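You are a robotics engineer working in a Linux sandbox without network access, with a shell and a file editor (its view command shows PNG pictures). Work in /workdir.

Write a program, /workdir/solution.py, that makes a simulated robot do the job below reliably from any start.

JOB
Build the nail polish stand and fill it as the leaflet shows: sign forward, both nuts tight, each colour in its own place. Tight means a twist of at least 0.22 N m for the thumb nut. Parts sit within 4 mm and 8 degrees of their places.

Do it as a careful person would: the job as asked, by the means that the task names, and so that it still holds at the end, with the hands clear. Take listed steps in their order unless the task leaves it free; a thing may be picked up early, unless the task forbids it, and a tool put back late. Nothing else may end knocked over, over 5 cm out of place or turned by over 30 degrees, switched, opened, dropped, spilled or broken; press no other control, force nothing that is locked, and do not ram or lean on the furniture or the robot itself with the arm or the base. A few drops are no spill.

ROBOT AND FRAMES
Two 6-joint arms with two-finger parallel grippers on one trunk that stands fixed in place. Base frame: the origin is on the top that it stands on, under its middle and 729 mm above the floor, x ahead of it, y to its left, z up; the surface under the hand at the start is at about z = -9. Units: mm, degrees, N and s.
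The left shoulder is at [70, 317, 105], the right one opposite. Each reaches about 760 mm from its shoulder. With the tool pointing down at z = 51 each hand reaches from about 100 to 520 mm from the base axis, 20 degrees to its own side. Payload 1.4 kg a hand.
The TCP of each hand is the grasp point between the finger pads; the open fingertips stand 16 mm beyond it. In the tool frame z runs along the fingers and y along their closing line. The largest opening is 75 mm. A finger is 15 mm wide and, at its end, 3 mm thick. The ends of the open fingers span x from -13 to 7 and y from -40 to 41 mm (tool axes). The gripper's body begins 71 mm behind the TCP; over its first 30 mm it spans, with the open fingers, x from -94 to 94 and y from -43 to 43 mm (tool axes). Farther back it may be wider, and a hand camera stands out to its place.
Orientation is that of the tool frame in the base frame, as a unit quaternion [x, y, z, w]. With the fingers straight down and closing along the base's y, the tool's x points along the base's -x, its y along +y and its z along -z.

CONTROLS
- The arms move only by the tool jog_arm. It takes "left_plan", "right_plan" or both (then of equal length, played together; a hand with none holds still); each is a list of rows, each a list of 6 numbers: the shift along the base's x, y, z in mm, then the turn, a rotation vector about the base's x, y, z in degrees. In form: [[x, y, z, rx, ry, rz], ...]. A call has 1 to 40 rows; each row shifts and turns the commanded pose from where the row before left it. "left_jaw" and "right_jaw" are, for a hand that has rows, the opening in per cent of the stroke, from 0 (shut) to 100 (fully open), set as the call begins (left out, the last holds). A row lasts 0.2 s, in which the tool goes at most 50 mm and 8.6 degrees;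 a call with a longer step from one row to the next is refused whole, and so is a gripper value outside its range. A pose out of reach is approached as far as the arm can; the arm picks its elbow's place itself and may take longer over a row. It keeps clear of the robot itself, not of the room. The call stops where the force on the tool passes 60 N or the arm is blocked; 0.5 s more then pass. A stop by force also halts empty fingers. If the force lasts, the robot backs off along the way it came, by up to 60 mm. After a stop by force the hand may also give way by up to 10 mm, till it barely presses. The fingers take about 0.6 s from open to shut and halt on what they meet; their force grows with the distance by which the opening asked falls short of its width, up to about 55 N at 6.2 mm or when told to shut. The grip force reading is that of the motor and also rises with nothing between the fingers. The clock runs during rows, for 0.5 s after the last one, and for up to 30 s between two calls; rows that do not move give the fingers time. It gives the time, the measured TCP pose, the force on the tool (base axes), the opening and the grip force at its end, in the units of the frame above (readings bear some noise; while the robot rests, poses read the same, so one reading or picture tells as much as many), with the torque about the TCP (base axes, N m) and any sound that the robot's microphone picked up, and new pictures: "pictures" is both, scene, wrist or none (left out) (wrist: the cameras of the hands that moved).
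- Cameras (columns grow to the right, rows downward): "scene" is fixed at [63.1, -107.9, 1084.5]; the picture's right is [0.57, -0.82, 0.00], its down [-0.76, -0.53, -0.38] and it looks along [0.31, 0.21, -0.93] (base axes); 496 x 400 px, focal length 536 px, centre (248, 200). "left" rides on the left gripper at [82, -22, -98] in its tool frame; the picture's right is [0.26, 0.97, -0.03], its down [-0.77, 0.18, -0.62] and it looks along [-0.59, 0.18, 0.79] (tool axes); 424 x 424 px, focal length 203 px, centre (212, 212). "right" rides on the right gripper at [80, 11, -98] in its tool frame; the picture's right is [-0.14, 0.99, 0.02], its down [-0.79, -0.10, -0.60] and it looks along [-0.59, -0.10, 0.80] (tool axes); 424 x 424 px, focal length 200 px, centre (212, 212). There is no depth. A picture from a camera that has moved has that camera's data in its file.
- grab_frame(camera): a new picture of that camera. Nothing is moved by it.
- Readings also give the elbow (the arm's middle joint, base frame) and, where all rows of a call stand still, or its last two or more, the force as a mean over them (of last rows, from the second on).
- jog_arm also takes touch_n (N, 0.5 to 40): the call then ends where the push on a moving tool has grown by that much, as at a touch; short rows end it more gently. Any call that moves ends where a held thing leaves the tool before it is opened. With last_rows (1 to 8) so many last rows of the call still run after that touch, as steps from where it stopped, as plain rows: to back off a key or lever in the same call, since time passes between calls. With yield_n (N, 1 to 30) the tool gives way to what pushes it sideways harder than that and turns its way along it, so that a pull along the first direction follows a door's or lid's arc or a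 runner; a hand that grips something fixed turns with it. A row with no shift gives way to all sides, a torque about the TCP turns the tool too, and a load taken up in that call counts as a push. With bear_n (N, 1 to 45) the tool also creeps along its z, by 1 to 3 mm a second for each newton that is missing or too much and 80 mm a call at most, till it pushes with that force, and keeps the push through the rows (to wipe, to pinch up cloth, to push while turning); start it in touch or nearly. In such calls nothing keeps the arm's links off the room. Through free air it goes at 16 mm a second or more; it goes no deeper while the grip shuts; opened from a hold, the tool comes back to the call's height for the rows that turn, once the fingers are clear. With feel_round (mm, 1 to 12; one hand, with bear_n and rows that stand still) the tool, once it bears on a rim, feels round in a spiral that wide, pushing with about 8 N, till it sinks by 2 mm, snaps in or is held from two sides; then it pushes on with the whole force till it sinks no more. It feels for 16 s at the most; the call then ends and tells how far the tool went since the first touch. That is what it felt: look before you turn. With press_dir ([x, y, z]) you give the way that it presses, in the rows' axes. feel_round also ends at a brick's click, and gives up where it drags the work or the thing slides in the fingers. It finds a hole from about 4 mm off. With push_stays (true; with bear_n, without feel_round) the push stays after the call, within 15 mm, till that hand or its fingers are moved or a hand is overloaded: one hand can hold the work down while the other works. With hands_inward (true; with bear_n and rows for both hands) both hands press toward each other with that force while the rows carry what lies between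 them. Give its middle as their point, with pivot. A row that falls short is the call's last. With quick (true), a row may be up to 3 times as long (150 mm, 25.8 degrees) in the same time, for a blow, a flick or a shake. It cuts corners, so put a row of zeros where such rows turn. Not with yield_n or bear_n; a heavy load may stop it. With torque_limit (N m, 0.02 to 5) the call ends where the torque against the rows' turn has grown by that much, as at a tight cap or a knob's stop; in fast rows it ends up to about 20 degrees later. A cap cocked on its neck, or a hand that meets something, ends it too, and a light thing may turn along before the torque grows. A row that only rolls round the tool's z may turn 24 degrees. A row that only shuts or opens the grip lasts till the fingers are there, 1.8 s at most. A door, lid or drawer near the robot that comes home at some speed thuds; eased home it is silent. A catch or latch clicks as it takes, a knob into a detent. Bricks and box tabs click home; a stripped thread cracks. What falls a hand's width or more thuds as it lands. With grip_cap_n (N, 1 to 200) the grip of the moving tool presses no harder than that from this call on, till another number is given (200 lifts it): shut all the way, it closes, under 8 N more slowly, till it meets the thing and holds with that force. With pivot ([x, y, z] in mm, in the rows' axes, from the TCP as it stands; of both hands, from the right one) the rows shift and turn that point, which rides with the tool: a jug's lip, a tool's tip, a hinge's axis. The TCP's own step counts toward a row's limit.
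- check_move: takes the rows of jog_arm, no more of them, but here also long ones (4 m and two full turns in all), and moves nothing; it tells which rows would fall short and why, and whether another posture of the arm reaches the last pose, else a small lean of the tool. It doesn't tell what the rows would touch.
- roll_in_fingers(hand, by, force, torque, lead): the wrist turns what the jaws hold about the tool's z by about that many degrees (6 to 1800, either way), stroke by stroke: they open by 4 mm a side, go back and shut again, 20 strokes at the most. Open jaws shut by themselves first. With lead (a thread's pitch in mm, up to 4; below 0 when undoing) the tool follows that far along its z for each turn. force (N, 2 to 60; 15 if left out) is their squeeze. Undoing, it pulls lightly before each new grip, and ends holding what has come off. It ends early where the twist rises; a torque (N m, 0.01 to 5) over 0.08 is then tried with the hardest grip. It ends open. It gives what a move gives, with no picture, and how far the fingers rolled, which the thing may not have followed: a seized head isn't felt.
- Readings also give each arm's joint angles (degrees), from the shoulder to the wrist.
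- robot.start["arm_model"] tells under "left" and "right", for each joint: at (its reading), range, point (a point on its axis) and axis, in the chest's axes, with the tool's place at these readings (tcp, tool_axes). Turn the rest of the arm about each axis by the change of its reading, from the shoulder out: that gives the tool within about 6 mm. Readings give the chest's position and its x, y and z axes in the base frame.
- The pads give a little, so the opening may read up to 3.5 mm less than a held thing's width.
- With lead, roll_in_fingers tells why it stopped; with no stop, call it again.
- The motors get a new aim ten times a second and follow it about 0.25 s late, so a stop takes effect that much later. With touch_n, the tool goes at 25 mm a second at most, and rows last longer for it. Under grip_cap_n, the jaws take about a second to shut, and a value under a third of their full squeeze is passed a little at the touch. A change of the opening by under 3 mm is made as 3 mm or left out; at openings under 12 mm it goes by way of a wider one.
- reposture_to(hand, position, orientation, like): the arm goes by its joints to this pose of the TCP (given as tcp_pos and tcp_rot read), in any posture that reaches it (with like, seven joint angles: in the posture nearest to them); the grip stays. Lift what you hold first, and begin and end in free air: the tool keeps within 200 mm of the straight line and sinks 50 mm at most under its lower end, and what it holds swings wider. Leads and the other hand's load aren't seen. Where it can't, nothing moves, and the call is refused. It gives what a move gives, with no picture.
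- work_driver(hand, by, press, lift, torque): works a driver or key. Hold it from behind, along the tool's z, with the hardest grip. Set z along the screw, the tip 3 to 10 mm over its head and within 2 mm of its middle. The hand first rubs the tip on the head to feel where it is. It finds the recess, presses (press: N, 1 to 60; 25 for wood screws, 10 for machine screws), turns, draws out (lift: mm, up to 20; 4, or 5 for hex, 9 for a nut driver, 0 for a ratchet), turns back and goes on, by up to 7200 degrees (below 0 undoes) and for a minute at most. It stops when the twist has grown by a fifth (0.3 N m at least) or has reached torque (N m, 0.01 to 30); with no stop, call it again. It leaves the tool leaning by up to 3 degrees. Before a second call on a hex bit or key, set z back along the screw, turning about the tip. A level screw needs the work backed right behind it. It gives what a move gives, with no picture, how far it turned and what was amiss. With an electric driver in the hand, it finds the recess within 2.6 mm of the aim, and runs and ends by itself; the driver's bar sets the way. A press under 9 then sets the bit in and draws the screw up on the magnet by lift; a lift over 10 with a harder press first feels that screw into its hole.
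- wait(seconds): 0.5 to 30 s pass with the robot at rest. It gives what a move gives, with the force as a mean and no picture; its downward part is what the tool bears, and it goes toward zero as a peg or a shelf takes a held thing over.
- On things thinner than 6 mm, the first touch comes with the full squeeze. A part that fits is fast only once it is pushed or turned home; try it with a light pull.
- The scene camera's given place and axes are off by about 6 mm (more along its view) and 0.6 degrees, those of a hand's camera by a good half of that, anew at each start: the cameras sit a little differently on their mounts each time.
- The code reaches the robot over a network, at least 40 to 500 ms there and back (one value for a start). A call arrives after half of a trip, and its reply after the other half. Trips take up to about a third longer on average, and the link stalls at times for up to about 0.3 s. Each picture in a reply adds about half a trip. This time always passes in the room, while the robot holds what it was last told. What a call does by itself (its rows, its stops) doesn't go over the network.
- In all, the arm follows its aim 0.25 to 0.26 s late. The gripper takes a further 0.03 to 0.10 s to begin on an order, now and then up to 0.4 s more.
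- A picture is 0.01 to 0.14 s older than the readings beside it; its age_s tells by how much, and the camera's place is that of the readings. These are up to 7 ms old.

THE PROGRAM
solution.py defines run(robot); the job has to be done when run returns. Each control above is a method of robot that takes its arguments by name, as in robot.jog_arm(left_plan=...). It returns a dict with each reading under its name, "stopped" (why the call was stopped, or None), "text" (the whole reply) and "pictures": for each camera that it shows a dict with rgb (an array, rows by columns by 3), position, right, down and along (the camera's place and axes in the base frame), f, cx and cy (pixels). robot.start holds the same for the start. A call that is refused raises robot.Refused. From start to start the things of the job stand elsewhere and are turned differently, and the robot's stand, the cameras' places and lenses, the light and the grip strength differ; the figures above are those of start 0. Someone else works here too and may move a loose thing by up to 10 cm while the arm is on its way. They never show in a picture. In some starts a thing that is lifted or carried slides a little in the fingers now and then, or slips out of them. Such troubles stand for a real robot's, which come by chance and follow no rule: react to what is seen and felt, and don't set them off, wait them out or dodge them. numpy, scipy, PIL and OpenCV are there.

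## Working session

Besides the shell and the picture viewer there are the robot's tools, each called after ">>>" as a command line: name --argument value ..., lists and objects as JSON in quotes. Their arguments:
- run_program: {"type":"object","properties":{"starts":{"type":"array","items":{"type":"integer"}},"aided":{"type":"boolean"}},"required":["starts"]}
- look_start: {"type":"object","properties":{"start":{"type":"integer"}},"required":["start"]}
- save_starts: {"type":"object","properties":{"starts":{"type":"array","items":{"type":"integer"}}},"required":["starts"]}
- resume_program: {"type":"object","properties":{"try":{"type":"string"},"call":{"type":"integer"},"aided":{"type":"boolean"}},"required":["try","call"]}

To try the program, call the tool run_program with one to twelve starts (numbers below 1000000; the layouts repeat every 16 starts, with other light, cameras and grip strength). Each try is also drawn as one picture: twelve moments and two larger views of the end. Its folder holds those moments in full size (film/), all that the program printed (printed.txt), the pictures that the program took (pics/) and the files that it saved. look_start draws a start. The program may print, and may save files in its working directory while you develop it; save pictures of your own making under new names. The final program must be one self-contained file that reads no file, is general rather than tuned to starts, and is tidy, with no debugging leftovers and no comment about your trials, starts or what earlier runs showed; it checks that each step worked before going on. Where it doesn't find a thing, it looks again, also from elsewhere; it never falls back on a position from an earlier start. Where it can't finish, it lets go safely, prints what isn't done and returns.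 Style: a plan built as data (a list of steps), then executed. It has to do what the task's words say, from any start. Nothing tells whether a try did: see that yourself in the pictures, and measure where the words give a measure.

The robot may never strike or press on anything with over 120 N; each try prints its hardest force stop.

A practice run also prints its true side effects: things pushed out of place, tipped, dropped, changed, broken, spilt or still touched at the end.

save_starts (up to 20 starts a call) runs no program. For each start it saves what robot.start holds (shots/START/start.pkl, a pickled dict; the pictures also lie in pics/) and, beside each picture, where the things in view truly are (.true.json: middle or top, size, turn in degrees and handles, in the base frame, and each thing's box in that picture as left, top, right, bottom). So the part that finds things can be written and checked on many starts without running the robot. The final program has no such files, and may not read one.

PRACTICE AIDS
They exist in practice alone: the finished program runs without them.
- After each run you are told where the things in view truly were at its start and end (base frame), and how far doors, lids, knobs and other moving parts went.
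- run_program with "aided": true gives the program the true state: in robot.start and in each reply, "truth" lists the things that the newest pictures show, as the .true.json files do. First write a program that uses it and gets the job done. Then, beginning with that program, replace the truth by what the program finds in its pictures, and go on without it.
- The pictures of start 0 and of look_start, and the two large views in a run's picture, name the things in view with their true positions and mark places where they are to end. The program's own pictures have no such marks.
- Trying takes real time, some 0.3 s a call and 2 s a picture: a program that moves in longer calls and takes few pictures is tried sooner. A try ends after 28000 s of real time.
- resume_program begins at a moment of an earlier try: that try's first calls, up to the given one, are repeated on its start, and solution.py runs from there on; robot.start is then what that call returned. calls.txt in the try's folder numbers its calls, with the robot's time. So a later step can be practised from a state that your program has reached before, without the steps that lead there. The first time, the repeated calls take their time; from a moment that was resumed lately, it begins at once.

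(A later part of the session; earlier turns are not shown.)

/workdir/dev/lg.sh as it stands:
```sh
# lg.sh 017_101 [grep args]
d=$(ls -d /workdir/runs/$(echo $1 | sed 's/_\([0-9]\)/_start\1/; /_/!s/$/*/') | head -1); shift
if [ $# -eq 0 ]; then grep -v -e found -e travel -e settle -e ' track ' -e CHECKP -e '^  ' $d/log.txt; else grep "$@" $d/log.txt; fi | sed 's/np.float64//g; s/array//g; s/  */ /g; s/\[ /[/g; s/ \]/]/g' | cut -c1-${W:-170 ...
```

>>> run_program --starts '[177,178,179,180,181,182,183,184,185,186,189,190]'

```text
start 177: the program ran to its end; ended at 1988 s after 931 calls; force stops 0; side effects: none; picture: runs/034_start177/film.png
truly, at the start (base frame, mm): stepped side middle [454.0, 74.0, 86.0], turned -3.0 degrees; stepped side middle [499.0, 85.0, 86.0], turned -1.0 degrees; polish shelf middle [280.0, -342.0, 19.0], turned 87.0 degrees; polish shelf middle [345.0, -339.0, 19.0], turned 85.0 degrees; polish shelf middle [420.0, -359.0, 19.0], turned -100.0 degrees; header sign middle [498.0, -334.0, 35.0], turned -92.0 degrees; display polish bottle middle [325.0, 376.0, 38.0], turned 25.0 degrees; display polish bottle middle [510.0, 189.0, 38.0], turned 59.0 degrees; display polish bottle middle [419.0, 401.0, 38.0], turned 88.0 degrees; display polish bottle middle [506.0, 398.0, 38.0], turned -159.0 degrees; display polish bottle middle [523.0, 327.0, 38.0], turned 104.0 degrees; display polish bottle middle [240.0, 385.0, 38.0], turned -114.0 degrees; display polish bottle middle [452.0, 221.0, 38.0], turned 69.0 degrees; display polish bottle middle [437.0, 331.0, 38.0], turned 110.0 degrees; display polish bottle middle [313.0, 326.0, 38.0], turned 169.0 degrees; display polish bottle middle [424.0, 261.0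, 38.0], turned 107.0 degrees
truly, at the end (base frame, mm): stepped side middle [323.0, 193.0, 102.0], turned -93.0 degrees; stepped side middle [313.0, -6.0, 102.0], turned -93.0 degrees; polish shelf middle [265.0, 96.0, 51.0], turned -93.0 degrees; polish shelf middle [309.0, 94.0, 76.0], turned -93.0 degrees; polish shelf middle [353.0, 91.0, 101.0], turned 87.0 degrees; header sign middle [385.0, 90.0, 187.0], turned -93.0 degrees; display polish bottle middle [269.0, 162.0, 84.0], turned 7.0 degrees; display polish bottle middle [266.0, 117.0, 84.0], turned 93.0 degrees; display polish bottle middle [264.0, 73.0, 84.0], turned 66.0 degrees; display polish bottle middle [262.0, 28.0, 84.0], turned -177.0 degrees; display polish bottle middle [312.0, 160.0, 109.0], turned 80.0 degrees; display polish bottle middle [310.0, 116.0, 109.0], turned -173.0 degrees; display polish bottle middle [307.0, 70.0, 109.0], turned 131.0 degrees; display polish bottle middle [305.0, 25.0, 109.0], turned 109.0 degrees; display polish bottle middle [357.0, 158.0, 134.0], turned 166.0 degrees; display polish bottle middle [354.0, 114.0, 134.0], turned 124.0 degrees
A nut is tight at 0.44 N m.
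A nut is tight at 0.38 N m.
The stand is built and filled.

start 178: the program ran to its end; ended at 1836 s after 951 calls; force stops 0; side effects: none; picture: runs/034_start178/film.png
truly, at the start (base frame, mm): stepped side middle [425.0, 160.0, 89.0], turned -1.0 degrees; stepped side middle [464.0, 157.0, 89.0], turned -6.0 degrees; polish shelf middle [248.0, -273.0, 23.0], turned 79.0 degrees; polish shelf middle [339.0, -264.0, 23.0], turned 90.0 degrees; polish shelf middle [397.0, -281.0, 23.0], turned 87.0 degrees; header sign middle [474.0, -249.0, 38.0], turned 84.0 degrees; display polish bottle middle [203.0, 467.0, 42.0], turned -100.0 degrees; display polish bottle middle [327.0, 371.0, 42.0], turned 144.0 degrees; display polish bottle middle [241.0, 400.0, 42.0], turned 133.0 degrees; display polish bottle middle [197.0, 396.0, 42.0], turned 66.0 degrees; display polish bottle middle [325.0, 412.0, 42.0], turned 108.0 degrees; display polish bottle middle [430.0, 439.0, 42.0], turned -79.0 degrees; display polish bottle middle [378.0, 489.0, 42.0], turned -1.0 degrees; display polish bottle middle [397.0, 340.0, 42.0], turned -164.0 degrees; display polish bottle middle [495.0, 375.0, 42.0], turned 99.0 degrees; display polish bottle middle [374.0, 409.0, 42.0], turned -38.0 degrees
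truly, at the end (base frame, mm): stepped side middle [291.0, 274.0, 105.0], turned -91.0 degrees; stepped side middle [286.0, 74.0, 105.0], turned -91.0 degrees; polish shelf middle [235.0, 175.0, 55.0], turned 89.0 degrees; polish shelf middle [279.0, 174.0, 80.0], turned 88.0 degrees; polish shelf middle [324.0, 173.0, 105.0], turned 88.0 degrees; header sign middle [355.0, 173.0, 190.0], turned -91.0 degrees; display polish bottle middle [236.0, 243.0, 88.0], turned -152.0 degrees; display polish bottle middle [235.0, 198.0, 88.0], turned 126.0 degrees; display polish bottle middle [234.0, 154.0, 88.0], turned 95.0 degrees; display polish bottle middle [233.0, 107.0, 88.0], turned -4.0 degrees; display polish bottle middle [282.0, 242.0, 113.0], turned 115.0 degrees; display polish bottle middle [281.0, 196.0, 113.0], turned -86.0 degrees; display polish bottle middle [280.0, 151.0, 113.0], turned -29.0 degrees; display polish bottle middle [277.0, 106.0, 113.0], turned -144.0 degrees; display polish bottle middle [326.0, 240.0, 138.0], turned 56.0 degrees; display polish bottle middle [325.0, 195.0, 138.0], turned -59.0 degrees
A nut is tight at 0.39 N m.
Trying to put on the right nut: stopped in row 5 (left hand): the held thing left the tool; the commanded pose is now the measured one.
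A nut is tight at 0.47 N m.
The stand is built and filled.

start 179: the program ran to its end; ended at 1656 s after 878 calls; force stops 0; side effects: none; picture: runs/034_start179/film.png
truly, at the start (base frame, mm): stepped side middle [397.0, 107.0, 84.0], turned 2.0 degrees; stepped side middle [456.0, 115.0, 84.0], turned 4.0 degrees; polish shelf middle [285.0, -308.0, 18.0], turned 88.0 degrees; polish shelf middle [354.0, -331.0, 18.0], turned -97.0 degrees; polish shelf middle [433.0, -319.0, 18.0], turned 92.0 degrees; header sign middle [496.0, -296.0, 33.0], turned 100.0 degrees; display polish bottle middle [421.0, 449.0, 37.0], turned 19.0 degrees; display polish bottle middle [387.0, 262.0, 37.0], turned 64.0 degrees; display polish bottle middle [262.0, 391.0, 37.0], turned 27.0 degrees; display polish bottle middle [405.0, 353.0, 37.0], turned 90.0 degrees; display polish bottle middle [454.0, 294.0, 37.0], turned 118.0 degrees; display polish bottle middle [180.0, 295.0, 37.0], turned 128.0 degrees; display polish bottle middle [340.0, 421.0, 37.0], turned 58.0 degrees; display polish bottle middle [317.0, 376.0, 37.0], turned 2.0 degrees; display polish bottle middle [266.0, 284.0, 37.0], turned -1.0 degrees; display polish bottle middle [460.0, 380.0, 37.0], turned 24.0 degrees
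truly, at the end (base frame, mm): stepped side middle [272.0, 220.0, 100.0], turned -88.0 degrees; stepped side middle [280.0, 20.0, 100.0], turned -88.0 degrees; polish shelf middle [223.0, 118.0, 50.0], turned -88.0 degrees; polish shelf middle [311.0, 121.0, 100.0], turned 92.0 degrees; polish shelf middle [267.0, 119.0, 75.0], turned -88.0 degrees; header sign middle [343.0, 122.0, 185.0], turned -88.0 degrees; display polish bottle middle [221.0, 184.0, 83.0], turned -21.0 degrees; display polish bottle middle [221.0, 140.0, 83.0], turned -53.0 degrees; display polish bottle middle [223.0, 94.0, 83.0], turned 10.0 degrees; display polish bottle middle [225.0, 50.0, 83.0], turned 94.0 degrees; display polish bottle middle [264.0, 186.0, 108.0], turned 112.0 degrees; display polish bottle middle [265.0, 142.0, 108.0], turned 83.0 degrees; display polish bottle middle [268.0, 97.0, 108.0], turned 31.0 degrees; display polish bottle middle [270.0, 51.0, 108.0], turned -12.0 degrees; display polish bottle middle [309.0, 188.0, 133.0], turned 44.0 degrees; display polish bottle middle [311.0, 143.0, 133.0], turned 6.0 degrees
A nut is tight at 0.43 N m.
A nut is tight at 0.40 N m.
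The stand is built and filled.

start 180: the program ran to its end; ended at 1725 s after 887 calls; force stops 0; side effects: none; picture: runs/034_start180/film.png
truly, at the start (base frame, mm): stepped side middle [489.0, 43.0, 85.0], turned -12.0 degrees; stepped side middle [534.0, 53.0, 85.0], turned -7.0 degrees; polish shelf middle [271.0, -344.0, 19.0], turned 83.0 degrees; polish shelf middle [344.0, -353.0, 19.0], turned 83.0 degrees; polish shelf middle [421.0, -350.0, 19.0], turned 88.0 degrees; header sign middle [476.0, -392.0, 34.0], turned 85.0 degrees; display polish bottle middle [485.0, 181.0, 38.0], turned -102.0 degrees; display polish bottle middle [356.0, 398.0, 38.0], turned 111.0 degrees; display polish bottle middle [480.0, 338.0, 38.0], turned 117.0 degrees; display polish bottle middle [327.0, 312.0, 38.0], turned -161.0 degrees; display polish bottle middle [487.0, 380.0, 38.0], turned 25.0 degrees; display polish bottle middle [562.0, 261.0, 38.0], turned -157.0 degrees; display polish bottle middle [519.0, 159.0, 38.0], turned 104.0 degrees; display polish bottle middle [466.0, 274.0, 38.0], turned -105.0 degrees; display polish bottle middle [406.0, 242.0, 38.0], turned 33.0 degrees; display polish bottle middle [540.0, 196.0, 38.0], turned -137.0 degrees
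truly, at the end (base frame, mm): stepped side middle [350.0, 188.0, 101.0], turned -97.0 degrees; stepped side middle [326.0, -11.0, 101.0], turned -97.0 degrees; polish shelf middle [285.0, 94.0, 51.0], turned -97.0 degrees; polish shelf middle [328.0, 89.0, 76.0], turned -97.0 degrees; polish shelf middle [372.0, 84.0, 101.0], turned -97.0 degrees; header sign middle [405.0, 80.0, 186.0], turned -97.0 degrees; display polish bottle middle [293.0, 160.0, 84.0], turned -34.0 degrees; display polish bottle middle [286.0, 116.0, 84.0], turned 80.0 degrees; display polish bottle middle [281.0, 71.0, 84.0], turned 104.0 degrees; display polish bottle middle [276.0, 27.0, 84.0], turned -168.0 degrees; display polish bottle middle [337.0, 156.0, 109.0], turned 25.0 degrees; display polish bottle middle [330.0, 111.0, 109.0], turned -155.0 degrees; display polish bottle middle [325.0, 66.0, 109.0], turned 145.0 degrees; display polish bottle middle [320.0, 21.0, 109.0], turned -104.0 degrees; display polish bottle middle [382.0, 150.0, 134.0], turned 54.0 degrees; display polish bottle middle [376.0, 105.0, 134.0], turned -108.0 degrees
A nut is tight at 0.41 N m.
A nut is tight at 0.44 N m.
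The stand is built and filled.

start 181: the program ran to its end; ended at 1859 s after 895 calls; force stops 0; side effects: none; picture: runs/034_start181/film.png
truly, at the start (base frame, mm): stepped side middle [440.0, 62.0, 87.0], turned -12.0 degrees; stepped side middle [520.0, 51.0, 87.0], turned -12.0 degrees; polish shelf middle [229.0, -306.0, 21.0], turned 83.0 degrees; polish shelf middle [304.0, -344.0, 21.0], turned 70.0 degrees; polish shelf middle [375.0, -345.0, 21.0], turned 72.0 degrees; header sign middle [453.0, -346.0, 36.0], turned 70.0 degrees; display polish bottle middle [528.0, 168.0, 40.0], turned -57.0 degrees; display polish bottle middle [309.0, 432.0, 40.0], turned -167.0 degrees; display polish bottle middle [349.0, 300.0, 40.0], turned 128.0 degrees; display polish bottle middle [512.0, 208.0, 40.0], turned 175.0 degrees; display polish bottle middle [469.0, 182.0, 40.0], turned -152.0 degrees; display polish bottle middle [289.0, 321.0, 40.0], turned 119.0 degrees; display polish bottle middle [453.0, 396.0, 40.0], turned 30.0 degrees; display polish bottle middle [444.0, 282.0, 40.0], turned -119.0 degrees; display polish bottle middle [527.0, 295.0, 40.0], turned 13.0 degrees; display polish bottle middle [417.0, 324.0, 40.0], turned -42.0 degrees
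truly, at the end (base frame, mm): stepped side middle [350.0, 199.0, 103.0], turned -103.0 degrees; stepped side middle [304.0, 5.0, 103.0], turned -103.0 degrees; polish shelf middle [361.0, 94.0, 102.0], turned 77.0 degrees; polish shelf middle [275.0, 114.0, 52.0], turned 76.0 degrees; polish shelf middle [319.0, 104.0, 77.0], turned 77.0 degrees; header sign middle [392.0, 87.0, 188.0], turned -103.0 degrees; display polish bottle middle [291.0, 178.0, 85.0], turned -20.0 degrees; display polish bottle middle [282.0, 136.0, 85.0], turned 158.0 degrees; display polish bottle middle [270.0, 91.0, 85.0], turned 113.0 degrees; display polish bottle middle [259.0, 47.0, 85.0], turned -166.0 degrees; display polish bottle middle [335.0, 169.0, 110.0], turned -27.0 degrees; display polish bottle middle [325.0, 127.0, 110.0], turned 104.0 degrees; display polish bottle middle [315.0, 83.0, 110.0], turned 1.0 degrees; display polish bottle middle [304.0, 37.0, 110.0], turned -131.0 degrees; display polish bottle middle [377.0, 159.0, 135.0], turned -15.0 degrees; display polish bottle middle [366.0, 115.0, 135.0], turned -73.0 degrees
A nut is tight at 0.43 N m.
A nut is tight at 0.38 N m.
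The stand is built and filled.

start 182: the program ran to its end; ended at 1709 s after 882 calls; force stops 0; side effects: none; picture: runs/034_start182/film.png
truly, at the start (base frame, mm): stepped side middle [409.0, 164.0, 86.0], turned 5.0 degrees; stepped side middle [474.0, 170.0, 86.0], turned 5.0 degrees; polish shelf middle [295.0, -288.0, 19.0], turned 104.0 degrees; polish shelf middle [369.0, -267.0, 19.0], turned 95.0 degrees; polish shelf middle [445.0, -274.0, 19.0], turned 88.0 degrees; header sign middle [503.0, -283.0, 35.0], turned 85.0 degrees; display polish bottle middle [435.0, 480.0, 38.0], turned -116.0 degrees; display polish bottle middle [447.0, 397.0, 38.0], turned -122.0 degrees; display polish bottle middle [253.0, 410.0, 38.0], turned -98.0 degrees; display polish bottle middle [181.0, 334.0, 38.0], turned -96.0 degrees; display polish bottle middle [403.0, 286.0, 38.0], turned 113.0 degrees; display polish bottle middle [374.0, 487.0, 38.0], turned -142.0 degrees; display polish bottle middle [434.0, 344.0, 38.0], turned 162.0 degrees; display polish bottle middle [340.0, 324.0, 38.0], turned 46.0 degrees; display polish bottle middle [166.0, 472.0, 38.0], turned 122.0 degrees; display polish bottle middle [337.0, 401.0, 38.0], turned -56.0 degrees
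truly, at the end (base frame, mm): stepped side middle [262.0, 263.0, 102.0], turned -85.0 degrees; stepped side middle [280.0, 63.0, 102.0], turned -85.0 degrees; polish shelf middle [218.0, 158.0, 51.0], turned -85.0 degrees; polish shelf middle [261.0, 162.0, 76.0], turned 95.0 degrees; polish shelf middle [305.0, 166.0, 101.0], turned -85.0 degrees; header sign middle [337.0, 170.0, 187.0], turned -85.0 degrees; display polish bottle middle [212.0, 225.0, 84.0], turned -143.0 degrees; display polish bottle middle [216.0, 181.0, 84.0], turned -134.0 degrees; display polish bottle middle [220.0, 136.0, 84.0], turned -129.0 degrees; display polish bottle middle [223.0, 90.0, 84.0], turned 70.0 degrees; display polish bottle middle [256.0, 229.0, 109.0], turned -178.0 degrees; display polish bottle middle [260.0, 184.0, 109.0], turned -177.0 degrees; display polish bottle middle [263.0, 139.0, 109.0], turned 163.0 degrees; display polish bottle middle [267.0, 94.0, 109.0], turned 119.0 degrees; display polish bottle middle [300.0, 232.0, 134.0], turned 18.0 degrees; display polish bottle middle [303.0, 188.0, 134.0], turned -82.0 degrees
A nut is tight at 0.40 N m.
A nut is tight at 0.39 N m.
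The stand is built and filled.

start 183: the program ran to its end; ended at 1855 s after 942 calls; force stops 0; side effects: none; picture: runs/034_start183/film.png
truly, at the start (base frame, mm): stepped side middle [423.0, 140.0, 93.0], turned -5.0 degrees; stepped side middle [470.0, 154.0, 93.0], turned -7.0 degrees; polish shelf middle [226.0, -282.0, 27.0], turned 77.0 degrees; polish shelf middle [302.0, -294.0, 27.0], turned 84.0 degrees; polish shelf middle [381.0, -293.0, 27.0], turned 86.0 degrees; header sign middle [450.0, -272.0, 42.0], turned 78.0 degrees; display polish bottle middle [345.0, 392.0, 46.0], turned 16.0 degrees; display polish bottle middle [245.0, 492.0, 46.0], turned 138.0 degrees; display polish bottle middle [353.0, 334.0, 46.0], turned -81.0 degrees; display polish bottle middle [482.0, 464.0, 46.0], turned 150.0 degrees; display polish bottle middle [250.0, 398.0, 46.0], turned -115.0 degrees; display polish bottle middle [442.0, 240.0, 46.0], turned 179.0 degrees; display polish bottle middle [503.0, 328.0, 46.0], turned -134.0 degrees; display polish bottle middle [273.0, 455.0, 46.0], turned 72.0 degrees; display polish bottle middle [430.0, 448.0, 46.0], turned -86.0 degrees; display polish bottle middle [381.0, 435.0, 46.0], turned -146.0 degrees
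truly, at the end (base frame, mm): stepped side middle [297.0, 265.0, 109.0], turned -95.0 degrees; stepped side middle [279.0, 65.0, 109.0], turned -95.0 degrees; polish shelf middle [235.0, 170.0, 59.0], turned 85.0 degrees; polish shelf middle [278.0, 165.0, 84.0], turned 85.0 degrees; polish shelf middle [322.0, 161.0, 109.0], turned 84.0 degrees; header sign middle [354.0, 159.0, 194.0], turned -95.0 degrees; display polish bottle middle [241.0, 236.0, 92.0], turned -6.0 degrees; display polish bottle middle [236.0, 192.0, 92.0], turned 80.0 degrees; display polish bottle middle [233.0, 147.0, 92.0], turned -93.0 degrees; display polish bottle middle [229.0, 102.0, 92.0], turned 118.0 degrees; display polish bottle middle [285.0, 233.0, 117.0], turned -175.0 degrees; display polish bottle middle [281.0, 188.0, 117.0], turned -102.0 degrees; display polish bottle middle [276.0, 143.0, 117.0], turned -134.0 degrees; display polish bottle middle [271.0, 99.0, 117.0], turned 25.0 degrees; display polish bottle middle [330.0, 227.0, 142.0], turned -177.0 degrees; display polish bottle middle [325.0, 183.0, 142.0], turned 180.0 degrees
Trying to fit the back shelf: the stand is not where it was.
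A nut is tight at 0.41 N m.
A nut is tight at 0.42 N m.
Trying to fill pocket 1 of the back row: the bottle slipped in the fingers.
The stand is built and filled.

start 184: the program ran to its end; ended at 1829 s after 948 calls; force stops 0; side effects: none; picture: runs/034_start184/film.png
truly, at the start (base frame, mm): stepped side middle [421.0, 150.0, 85.0], turned -1.0 degrees; stepped side middle [483.0, 149.0, 85.0], turned -1.0 degrees; polish shelf middle [237.0, -279.0, 19.0], turned 74.0 degrees; polish shelf middle [337.0, -274.0, 19.0], turned 89.0 degrees; polish shelf middle [394.0, -293.0, 19.0], turned 91.0 degrees; header sign middle [468.0, -285.0, 34.0], turned 80.0 degrees; display polish bottle middle [246.0, 488.0, 38.0], turned 130.0 degrees; display polish bottle middle [345.0, 313.0, 38.0], turned 124.0 degrees; display polish bottle middle [200.0, 422.0, 38.0], turned 64.0 degrees; display polish bottle middle [454.0, 287.0, 38.0], turned -163.0 degrees; display polish bottle middle [195.0, 491.0, 38.0], turned -39.0 degrees; display polish bottle middle [190.0, 361.0, 38.0], turned 54.0 degrees; display polish bottle middle [370.0, 380.0, 38.0], turned 12.0 degrees; display polish bottle middle [477.0, 462.0, 38.0], turned 137.0 degrees; display polish bottle middle [440.0, 360.0, 38.0], turned 10.0 degrees; display polish bottle middle [325.0, 438.0, 38.0], turned 69.0 degrees
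truly, at the end (base frame, mm): stepped side middle [283.0, 283.0, 101.0], turned -81.0 degrees; stepped side middle [314.0, 85.0, 101.0], turned -81.0 degrees; polish shelf middle [245.0, 175.0, 51.0], turned 99.0 degrees; polish shelf middle [332.0, 189.0, 101.0], turned 99.0 degrees; polish shelf middle [289.0, 182.0, 76.0], turned 99.0 degrees; header sign middle [365.0, 195.0, 186.0], turned -81.0 degrees; display polish bottle middle [235.0, 242.0, 84.0], turned 90.0 degrees; display polish bottle middle [242.0, 198.0, 84.0], turned -73.0 degrees; display polish bottle middle [249.0, 152.0, 84.0], turned -154.0 degrees; display polish bottle middle [255.0, 109.0, 84.0], turned 7.0 degrees; display polish bottle middle [279.0, 249.0, 109.0], turned -119.0 degrees; display polish bottle middle [284.0, 204.0, 109.0], turned -90.0 degrees; display polish bottle middle [292.0, 160.0, 109.0], turned -11.0 degrees; display polish bottle middle [299.0, 115.0, 109.0], turned 11.0 degrees; display polish bottle middle [322.0, 255.0, 134.0], turned 161.0 degrees; display polish bottle middle [329.0, 211.0, 134.0], turned 39.0 degrees
Trying to fit the sign: the stand is not where it was.
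A nut is tight at 0.38 N m.
A nut is tight at 0.43 N m.
Trying to fill pocket 4 of the back row: a bottle is not where it was.
The stand is built and filled.

start 185: the program ran to its end; ended at 2063 s after 958 calls; force stops 0; side effects: none; picture: runs/034_start185/film.png
truly, at the start (base frame, mm): stepped side middle [427.0, 223.0, 92.0], turned 5.0 degrees; stepped side middle [484.0, 228.0, 92.0], turned 5.0 degrees; polish shelf middle [298.0, -216.0, 26.0], turned 101.0 degrees; polish shelf middle [375.0, -213.0, 26.0], turned -81.0 degrees; polish shelf middle [445.0, -199.0, 26.0], turned 93.0 degrees; header sign middle [530.0, -198.0, 41.0], turned 81.0 degrees; display polish bottle middle [374.0, 377.0, 45.0], turned 177.0 degrees; display polish bottle middle [469.0, 383.0, 45.0], turned 143.0 degrees; display polish bottle middle [456.0, 556.0, 45.0], turned -24.0 degrees; display polish bottle middle [192.0, 601.0, 11.0], turned 2.0 degrees; display polish bottle middle [394.0, 428.0, 45.0], turned -166.0 degrees; display polish bottle middle [259.0, 417.0, 45.0], turned 139.0 degrees; display polish bottle middle [203.0, 433.0, 45.0], turned 175.0 degrees; display polish bottle middle [242.0, 469.0, 45.0], turned -57.0 degrees; display polish bottle middle [392.0, 531.0, 45.0], turned 116.0 degrees; display polish bottle middle [300.0, 525.0, 45.0], turned -15.0 degrees
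truly, at the end (base frame, mm): stepped side middle [281.0, 323.0, 108.0], turned -85.0 degrees; stepped side middle [297.0, 124.0, 108.0], turned -85.0 degrees; polish shelf middle [237.0, 219.0, 57.0], turned 95.0 degrees; polish shelf middle [325.0, 226.0, 107.0], turned -85.0 degrees; polish shelf middle [280.0, 223.0, 82.0], turned 95.0 degrees; header sign middle [356.0, 230.0, 193.0], turned -86.0 degrees; display polish bottle middle [232.0, 287.0, 90.0], turned -173.0 degrees; display polish bottle middle [236.0, 242.0, 90.0], turned 156.0 degrees; display polish bottle middle [240.0, 197.0, 90.0], turned -53.0 degrees; display polish bottle middle [243.0, 151.0, 90.0], turned -41.0 degrees; display polish bottle middle [275.0, 290.0, 115.0], turned -177.0 degrees; display polish bottle middle [279.0, 245.0, 115.0], turned 112.0 degrees; display polish bottle middle [283.0, 201.0, 115.0], turned 112.0 degrees; display polish bottle middle [286.0, 156.0, 115.0], turned -91.0 degrees; display polish bottle middle [320.0, 292.0, 140.0], turned 72.0 degrees; display polish bottle middle [324.0, 248.0, 140.0], turned -25.0 degrees
A nut is tight at 0.41 N m.
A nut is tight at 0.53 N m.
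The stand is built and filled.

start 186: the program ran to its end; ended at 2041 s after 994 calls; force stops 0; side effects: none; picture: runs/034_start186/film.png
truly, at the start (base frame, mm): stepped side middle [465.0, 76.0, 88.0], turned 0.0 degrees; stepped side middle [492.0, 93.0, 88.0], turned -4.0 degrees; polish shelf middle [276.0, -322.0, 22.0], turned 87.0 degrees; polish shelf middle [340.0, -327.0, 22.0], turned 87.0 degrees; polish shelf middle [408.0, -347.0, 22.0], turned 86.0 degrees; header sign middle [462.0, -345.0, 37.0], turned 87.0 degrees; display polish bottle middle [436.0, 205.0, 41.0], turned -27.0 degrees; display polish bottle middle [339.0, 283.0, 41.0], turned 15.0 degrees; display polish bottle middle [508.0, 341.0, 41.0], turned -57.0 degrees; display polish bottle middle [251.0, 313.0, 41.0], turned -75.0 degrees; display polish bottle middle [425.0, 286.0, 41.0], turned 165.0 degrees; display polish bottle middle [277.0, 497.0, 7.0], turned 177.0 degrees; display polish bottle middle [438.0, 359.0, 41.0], turned 173.0 degrees; display polish bottle middle [359.0, 421.0, 41.0], turned -173.0 degrees; display polish bottle middle [529.0, 496.0, 7.0], turned 177.0 degrees; display polish bottle middle [361.0, 354.0, 41.0], turned 13.0 degrees
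truly, at the end (base frame, mm): stepped side middle [318.0, 213.0, 104.0], turned -93.0 degrees; stepped side middle [307.0, 14.0, 104.0], turned -93.0 degrees; polish shelf middle [259.0, 116.0, 54.0], turned -93.0 degrees; polish shelf middle [303.0, 113.0, 79.0], turned -93.0 degrees; polish shelf middle [347.0, 111.0, 103.0], turned 87.0 degrees; header sign middle [380.0, 110.0, 189.0], turned -93.0 degrees; display polish bottle middle [262.0, 184.0, 86.0], turned 128.0 degrees; display polish bottle middle [260.0, 139.0, 87.0], turned 11.0 degrees; display polish bottle middle [257.0, 93.0, 87.0], turned -60.0 degrees; display polish bottle middle [255.0, 47.0, 87.0], turned -105.0 degrees; display polish bottle middle [307.0, 182.0, 111.0], turned 169.0 degrees; display polish bottle middle [304.0, 137.0, 112.0], turned 43.0 degrees; display polish bottle middle [301.0, 90.0, 112.0], turned 162.0 degrees; display polish bottle middle [299.0, 45.0, 112.0], turned 154.0 degrees; display polish bottle middle [351.0, 179.0, 136.0], turned 130.0 degrees; display polish bottle middle [347.0, 133.0, 136.0], turned 16.0 degrees
A nut is tight at 0.50 N m.
A nut is tight at 0.43 N m.
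Trying to check the filled stand: a bottle is not in its place.
The stand is built and filled.

start 189: the program ran to its end; ended at 3944 s after 1375 calls; force stops 0; side effects: none; picture: runs/034_start189/film.png
truly, at the start (base frame, mm): stepped side middle [388.0, 262.0, 92.0], turned 14.0 degrees; stepped side middle [448.0, 278.0, 92.0], turned 14.0 degrees; polish shelf middle [343.0, -194.0, 26.0], turned 104.0 degrees; polish shelf middle [418.0, -169.0, 26.0], turned 104.0 degrees; polish shelf middle [479.0, -170.0, 26.0], turned 101.0 degrees; header sign middle [558.0, -151.0, 41.0], turned 90.0 degrees; display polish bottle middle [342.0, 449.0, 45.0], turned 128.0 degrees; display polish bottle middle [263.0, 501.0, 45.0], turned -147.0 degrees; display polish bottle middle [388.0, 436.0, 45.0], turned -21.0 degrees; display polish bottle middle [187.0, 492.0, 45.0], turned -34.0 degrees; display polish bottle middle [412.0, 375.0, 45.0], turned 147.0 degrees; display polish bottle middle [210.0, 421.0, 45.0], turned 54.0 degrees; display polish bottle middle [285.0, 660.0, 12.0], turned 17.0 degrees; display polish bottle middle [253.0, 417.0, 45.0], turned 69.0 degrees; display polish bottle middle [240.0, 558.0, 45.0], turned 20.0 degrees; display polish bottle middle [122.0, 395.0, 45.0], turned -65.0 degrees
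truly, at the end (base frame, mm): stepped side middle [343.0, 155.0, 29.0], turned -159.0 degrees; stepped side middle [475.0, 285.0, 57.0], turned 18.0 degrees; polish shelf middle [343.0, -194.0, 26.0], turned 104.0 degrees; polish shelf middle [418.0, -169.0, 26.0], turned 104.0 degrees; polish shelf middle [479.0, -170.0, 26.0], turned 101.0 degrees; header sign middle [558.0, -151.0, 41.0], turned 90.0 degrees; display polish bottle middle [342.0, 449.0, 45.0], turned 128.0 degrees; display polish bottle middle [263.0, 501.0, 45.0], turned -147.0 degrees; display polish bottle middle [388.0, 436.0, 45.0], turned -21.0 degrees; display polish bottle middle [187.0, 492.0, 45.0], turned -34.0 degrees; display polish bottle middle [413.0, 375.0, 45.0], turned 147.0 degrees; display polish bottle middle [210.0, 421.0, 45.0], turned 54.0 degrees; display polish bottle middle [253.0, 417.0, 45.0], turned 69.0 degrees; display polish bottle middle [240.0, 558.0, 45.0], turned 20.0 degrees; display polish bottle middle [122.0, 395.0, 45.0], turned -65.0 degrees; display polish bottle middle [155.0, 540.0, 45.0], turned -176.0 degrees
Trying to fit the left side: a side is not where it was.
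Trying to fit the left side: a side is not where it was.
Trying to fit the left side: a side is not where it was.
Trying to fit the left side: a side is not where it was.
Trying to fit the left side: a side is nowhere to be seen.
Trying to fit the left side: a side is not where it was.
Trying to fit the left side: a side is not where it was.
Trying to fit the left side: a side is not where it was.
Trying to fit the left side: the side does not go in.
Trying to fit the left side: the side does not go home.
Trying to take the hands clear: a side is not where it was.
Not done: fit the left side; fit the right side; read the colours from the leaflet.

start 190: the program ran to its end; ended at 2116 s after 935 calls; force stops 0; side effects: none; picture: runs/034_start190/film.png
truly, at the start (base frame, mm): stepped side middle [383.0, 256.0, 90.0], turned 12.0 degrees; stepped side middle [444.0, 269.0, 90.0], turned 12.0 degrees; polish shelf middle [334.0, -200.0, 24.0], turned 109.0 degrees; polish shelf middle [391.0, -158.0, 24.0], turned 107.0 degrees; polish shelf middle [467.0, -160.0, 24.0], turned 102.0 degrees; header sign middle [526.0, -157.0, 39.0], turned -79.0 degrees; display polish bottle middle [416.0, 371.0, 43.0], turned 158.0 degrees; display polish bottle middle [356.0, 376.0, 43.0], turned 100.0 degrees; display polish bottle middle [309.0, 423.0, 43.0], turned 127.0 degrees; display polish bottle middle [228.0, 488.0, 43.0], turned -164.0 degrees; display polish bottle middle [130.0, 535.0, 43.0], turned -101.0 degrees; display polish bottle middle [351.0, 575.0, 43.0], turned 91.0 degrees; display polish bottle middle [296.0, 558.0, 43.0], turned 42.0 degrees; display polish bottle middle [171.0, 534.0, 43.0], turned 102.0 degrees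; display polish bottle middle [196.0, 398.0, 43.0], turned 76.0 degrees; display polish bottle middle [231.0, 436.0, 43.0], turned 17.0 degrees
truly, at the end (base frame, mm): stepped side middle [226.0, 338.0, 106.0], turned -78.0 degrees; stepped side middle [267.0, 142.0, 106.0], turned -78.0 degrees; polish shelf middle [194.0, 229.0, 56.0], turned 102.0 degrees; polish shelf middle [237.0, 238.0, 81.0], turned 102.0 degrees; polish shelf middle [281.0, 247.0, 106.0], turned 102.0 degrees; header sign middle [312.0, 254.0, 191.0], turned -78.0 degrees; display polish bottle middle [181.0, 295.0, 89.0], turned 141.0 degrees; display polish bottle middle [191.0, 251.0, 89.0], turned 175.0 degrees; display polish bottle middle [199.0, 206.0, 89.0], turned 143.0 degrees; display polish bottle middle [209.0, 163.0, 89.0], turned 163.0 degrees; display polish bottle middle [224.0, 303.0, 114.0], turned -162.0 degrees; display polish bottle middle [233.0, 259.0, 114.0], turned 61.0 degrees; display polish bottle middle [242.0, 215.0, 114.0], turned 10.0 degrees; display polish bottle middle [250.0, 171.0, 114.0], turned 41.0 degrees; display polish bottle middle [268.0, 312.0, 139.0], turned 117.0 degrees; display polish bottle middle [277.0, 268.0, 139.0], turned -18.0 degrees
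A nut is tight at 0.38 N m.
A nut is tight at 0.43 N m.
The stand is built and filled.
```

```bash
cd /workdir; sh dev/lg.sh 034_189 | head -70 | cut -c1-220; cat dev/l4.py
```

```text
0 0 STEP find the parts
26 50 lettering -0.16 0.00
34 100 ALIGN right [0.42 0.46 0.44 0.37 0.36] 661.00
34 100 LOST bottle [0. 0. 0. 0. 0. 0.] 0.60 196.91
42 125 ALIGN right [0.39 0.38 0.33 0.32 0.34] 427.80
42 125 LOST bottle [0. 0. 0. 0. 0. 0.] 0.60 139.35
42 125 search bottle [60 390]
58 160 ALIGN left [0.45 0.37 0.44 0.37 0.31] 93.64
61 165 LOST bottle [0. 0. 0. 0. 0. 0.] 0.60 177.47
63 170 ALIGN left [0.48 0.47 0.4 0.51 0.41] 161.77
66 175 LOST bottle [0. 0. 0. 0. 0. 0.] 0.60 248.38
66 175 search bottle [0 400]
71 188 search bottle [160 400]
76 202 search bottle [60 390]
84 231 ALIGN left [0.52 0.5 0.46 0.44 0.44] 158.45
87 237 LOST bottle [0. 0. 0. 0. 0. 0.] 0.60 173.09
89 243 ALIGN left [0.36 0.33 0.37 0.28 0.27] 91.79
92 248 LOST bottle [0. 0. 0. 0. 0. 0.] 0.60 172.81
92 248 search bottle [0 400]
97 258 search bottle [160 400]
104 290 ALIGN left [0.48 0.51 0.49 0.46 0.45] 183.71
107 297 LOST bottle [0. 0. 0. 0. 0. 0.] 0.60 181.95
107 297 search bottle [0 240]
113 311 ALIGN right [0.61 0.6 0.53 0.44 0.53] 606.72
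121 337 ALIGN right [0.62 0.61 0.53 0.56 0.58] 540.49
121 337 LOST bottle [0. 0. 0. 0. 0. 0.] 0.60 223.87
129 359 ALIGN right [0.37 0.35 0.27 0.29 0.32] 437.19
129 359 LOST bottle [0. 0. 0. 0. 0. 0.] 0.60 235.12
129 359 search bottle [0 540]
136 378 search bottle [160 240]
142 401 ALIGN right [0.56 0.54 0.42 0.4 0.47] 698.69
150 429 ALIGN right [0.4 0.39 0.31 0.29 0.32] 568.01
150 429 LOST bottle [0. 0. 0. 0. 0. 0.] 0.60 265.73
158 453 ALIGN right [0.51 0.49 0.38 0.46 0.43] 758.54
158 453 LOST bottle [0. 0. 0. 0. 0. 0.] 0.60 173.47
158 453 search bottle [160 540]
165 473 search bottle [60 390]
172 507 ALIGN left [0.49 0.49 0.45 0.47 0.43] 195.03
175 512 LOST bottle [0. 0. 0. 0. 0. 0.] 0.60 244.15
181 527 ALIGN right [0.39 0.35 0.42 0.3 0.29] 632.25
181 527 LOST bottle [0. 0. 0. 0. 0. 0.] 0.60 207.73
181 527 search bottle [0 400]
190 556 ALIGN left [0.73 0.72] 1019.78
194 566 ALIGN right [0.59 0.63 0.51 0.54 0.57] 491.30
194 566 LOST bottle [0. 0. 0. 0. 0. 0.] 0.60 189.78
194 566 search bottle [160 400]
201 583 search bottle [0 240]
207 606 ALIGN right [0.47 0.41 0.46 0.38 0.43] 480.18
211 625 ALIGN left [0.72 0.71 0.69] 976.00
215 636 ALIGN right [0.5 0.49 0.39 0.39 0.44] 489.20
215 636 LOST bottle [0. 0. 0. 0. 0. 0.] 0.60 194.54
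218 644 >> CHECK left hand would fall short: row 8, 9 (row 8: the arm would meet the robot's body; short by 4.0 mm and 1.0 degrees; no clear posture reaches the last pose
218 644 NOWAY left
219 644 >> CHECK left hand would fall short: row 8, 9 (row 8: the arm would meet the robot's body; short by 4.0 mm and 1.0 degrees; no clear posture reaches the last pose
219 644 NOWAY left
220 644 >> CHECK left hand would fall short: row 8, 9 (row 8: the arm would meet the robot's body; short by 4.0 mm and 1.0 degrees; no clear posture reaches the last pose
220 644 NOWAY right
220 644 NOWAY right
226 690 ALIGN right [0.58 0.56 0.41 0.51 0.49] 523.83
226 690 LOST bottle [0. 0. 0. 0. 0. 0.] 0.60 222.97
226 690 search bottle [0 540]
233 712 search bottle [160 240]
239 735 ALIGN right [0.4 0.39 0.3 0.31 0.33] 632.15
247 763 ALIGN right [0.54 0.52 0.47 0.41 0.45] 543.45
247 763 ALIGN right [0.52 0.49 0.43 0.42 0.43] 496.53
247 763 ALIGN right [0.43 0.4 0.34 0.34 0.34] 572.33
247 763 STEP fit the left side
247 763 hops [('left', (6.7), ([67., 0., 118.]), ([0. , -0.5 , -0.87]), ([-0., -100., -0.])), ('left', (4.8), ([67., 0., 115.]), ([0.5 , 0. , -0.87]), ([0., 100., 0.]))]
251 778 LOST side [0. 0. 0. 0. 0. 0.] 0.55 206.69
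251 778 FAILED a side is not where it was
from lib import *
import re
acc=collections.defaultdict(list)
for f in sorted(glob.glob('/workdir/runs/%s*/leaflet.txt'%sys.argv[1])):
    o=[]
    for l in open(f):
        s=np.array(eval(l[l.index('[['):]));n,m,d=name_colours(s,IN_PRINT);o.append((' '.join(x[:3] if x not in('green','grey') else x for x in n),m,d))
        for a,b in zip(n,s):acc[a].append(b)
    print(f[14:-12],*{x[0] for x in o},['%.2f/%.3f'%x[1:] for x in o])
if len(sys.argv)>2:
  for k in POLISH:print(k,np.median(acc[k],0).round(2),np.std(acc[k],0).round(2))
```

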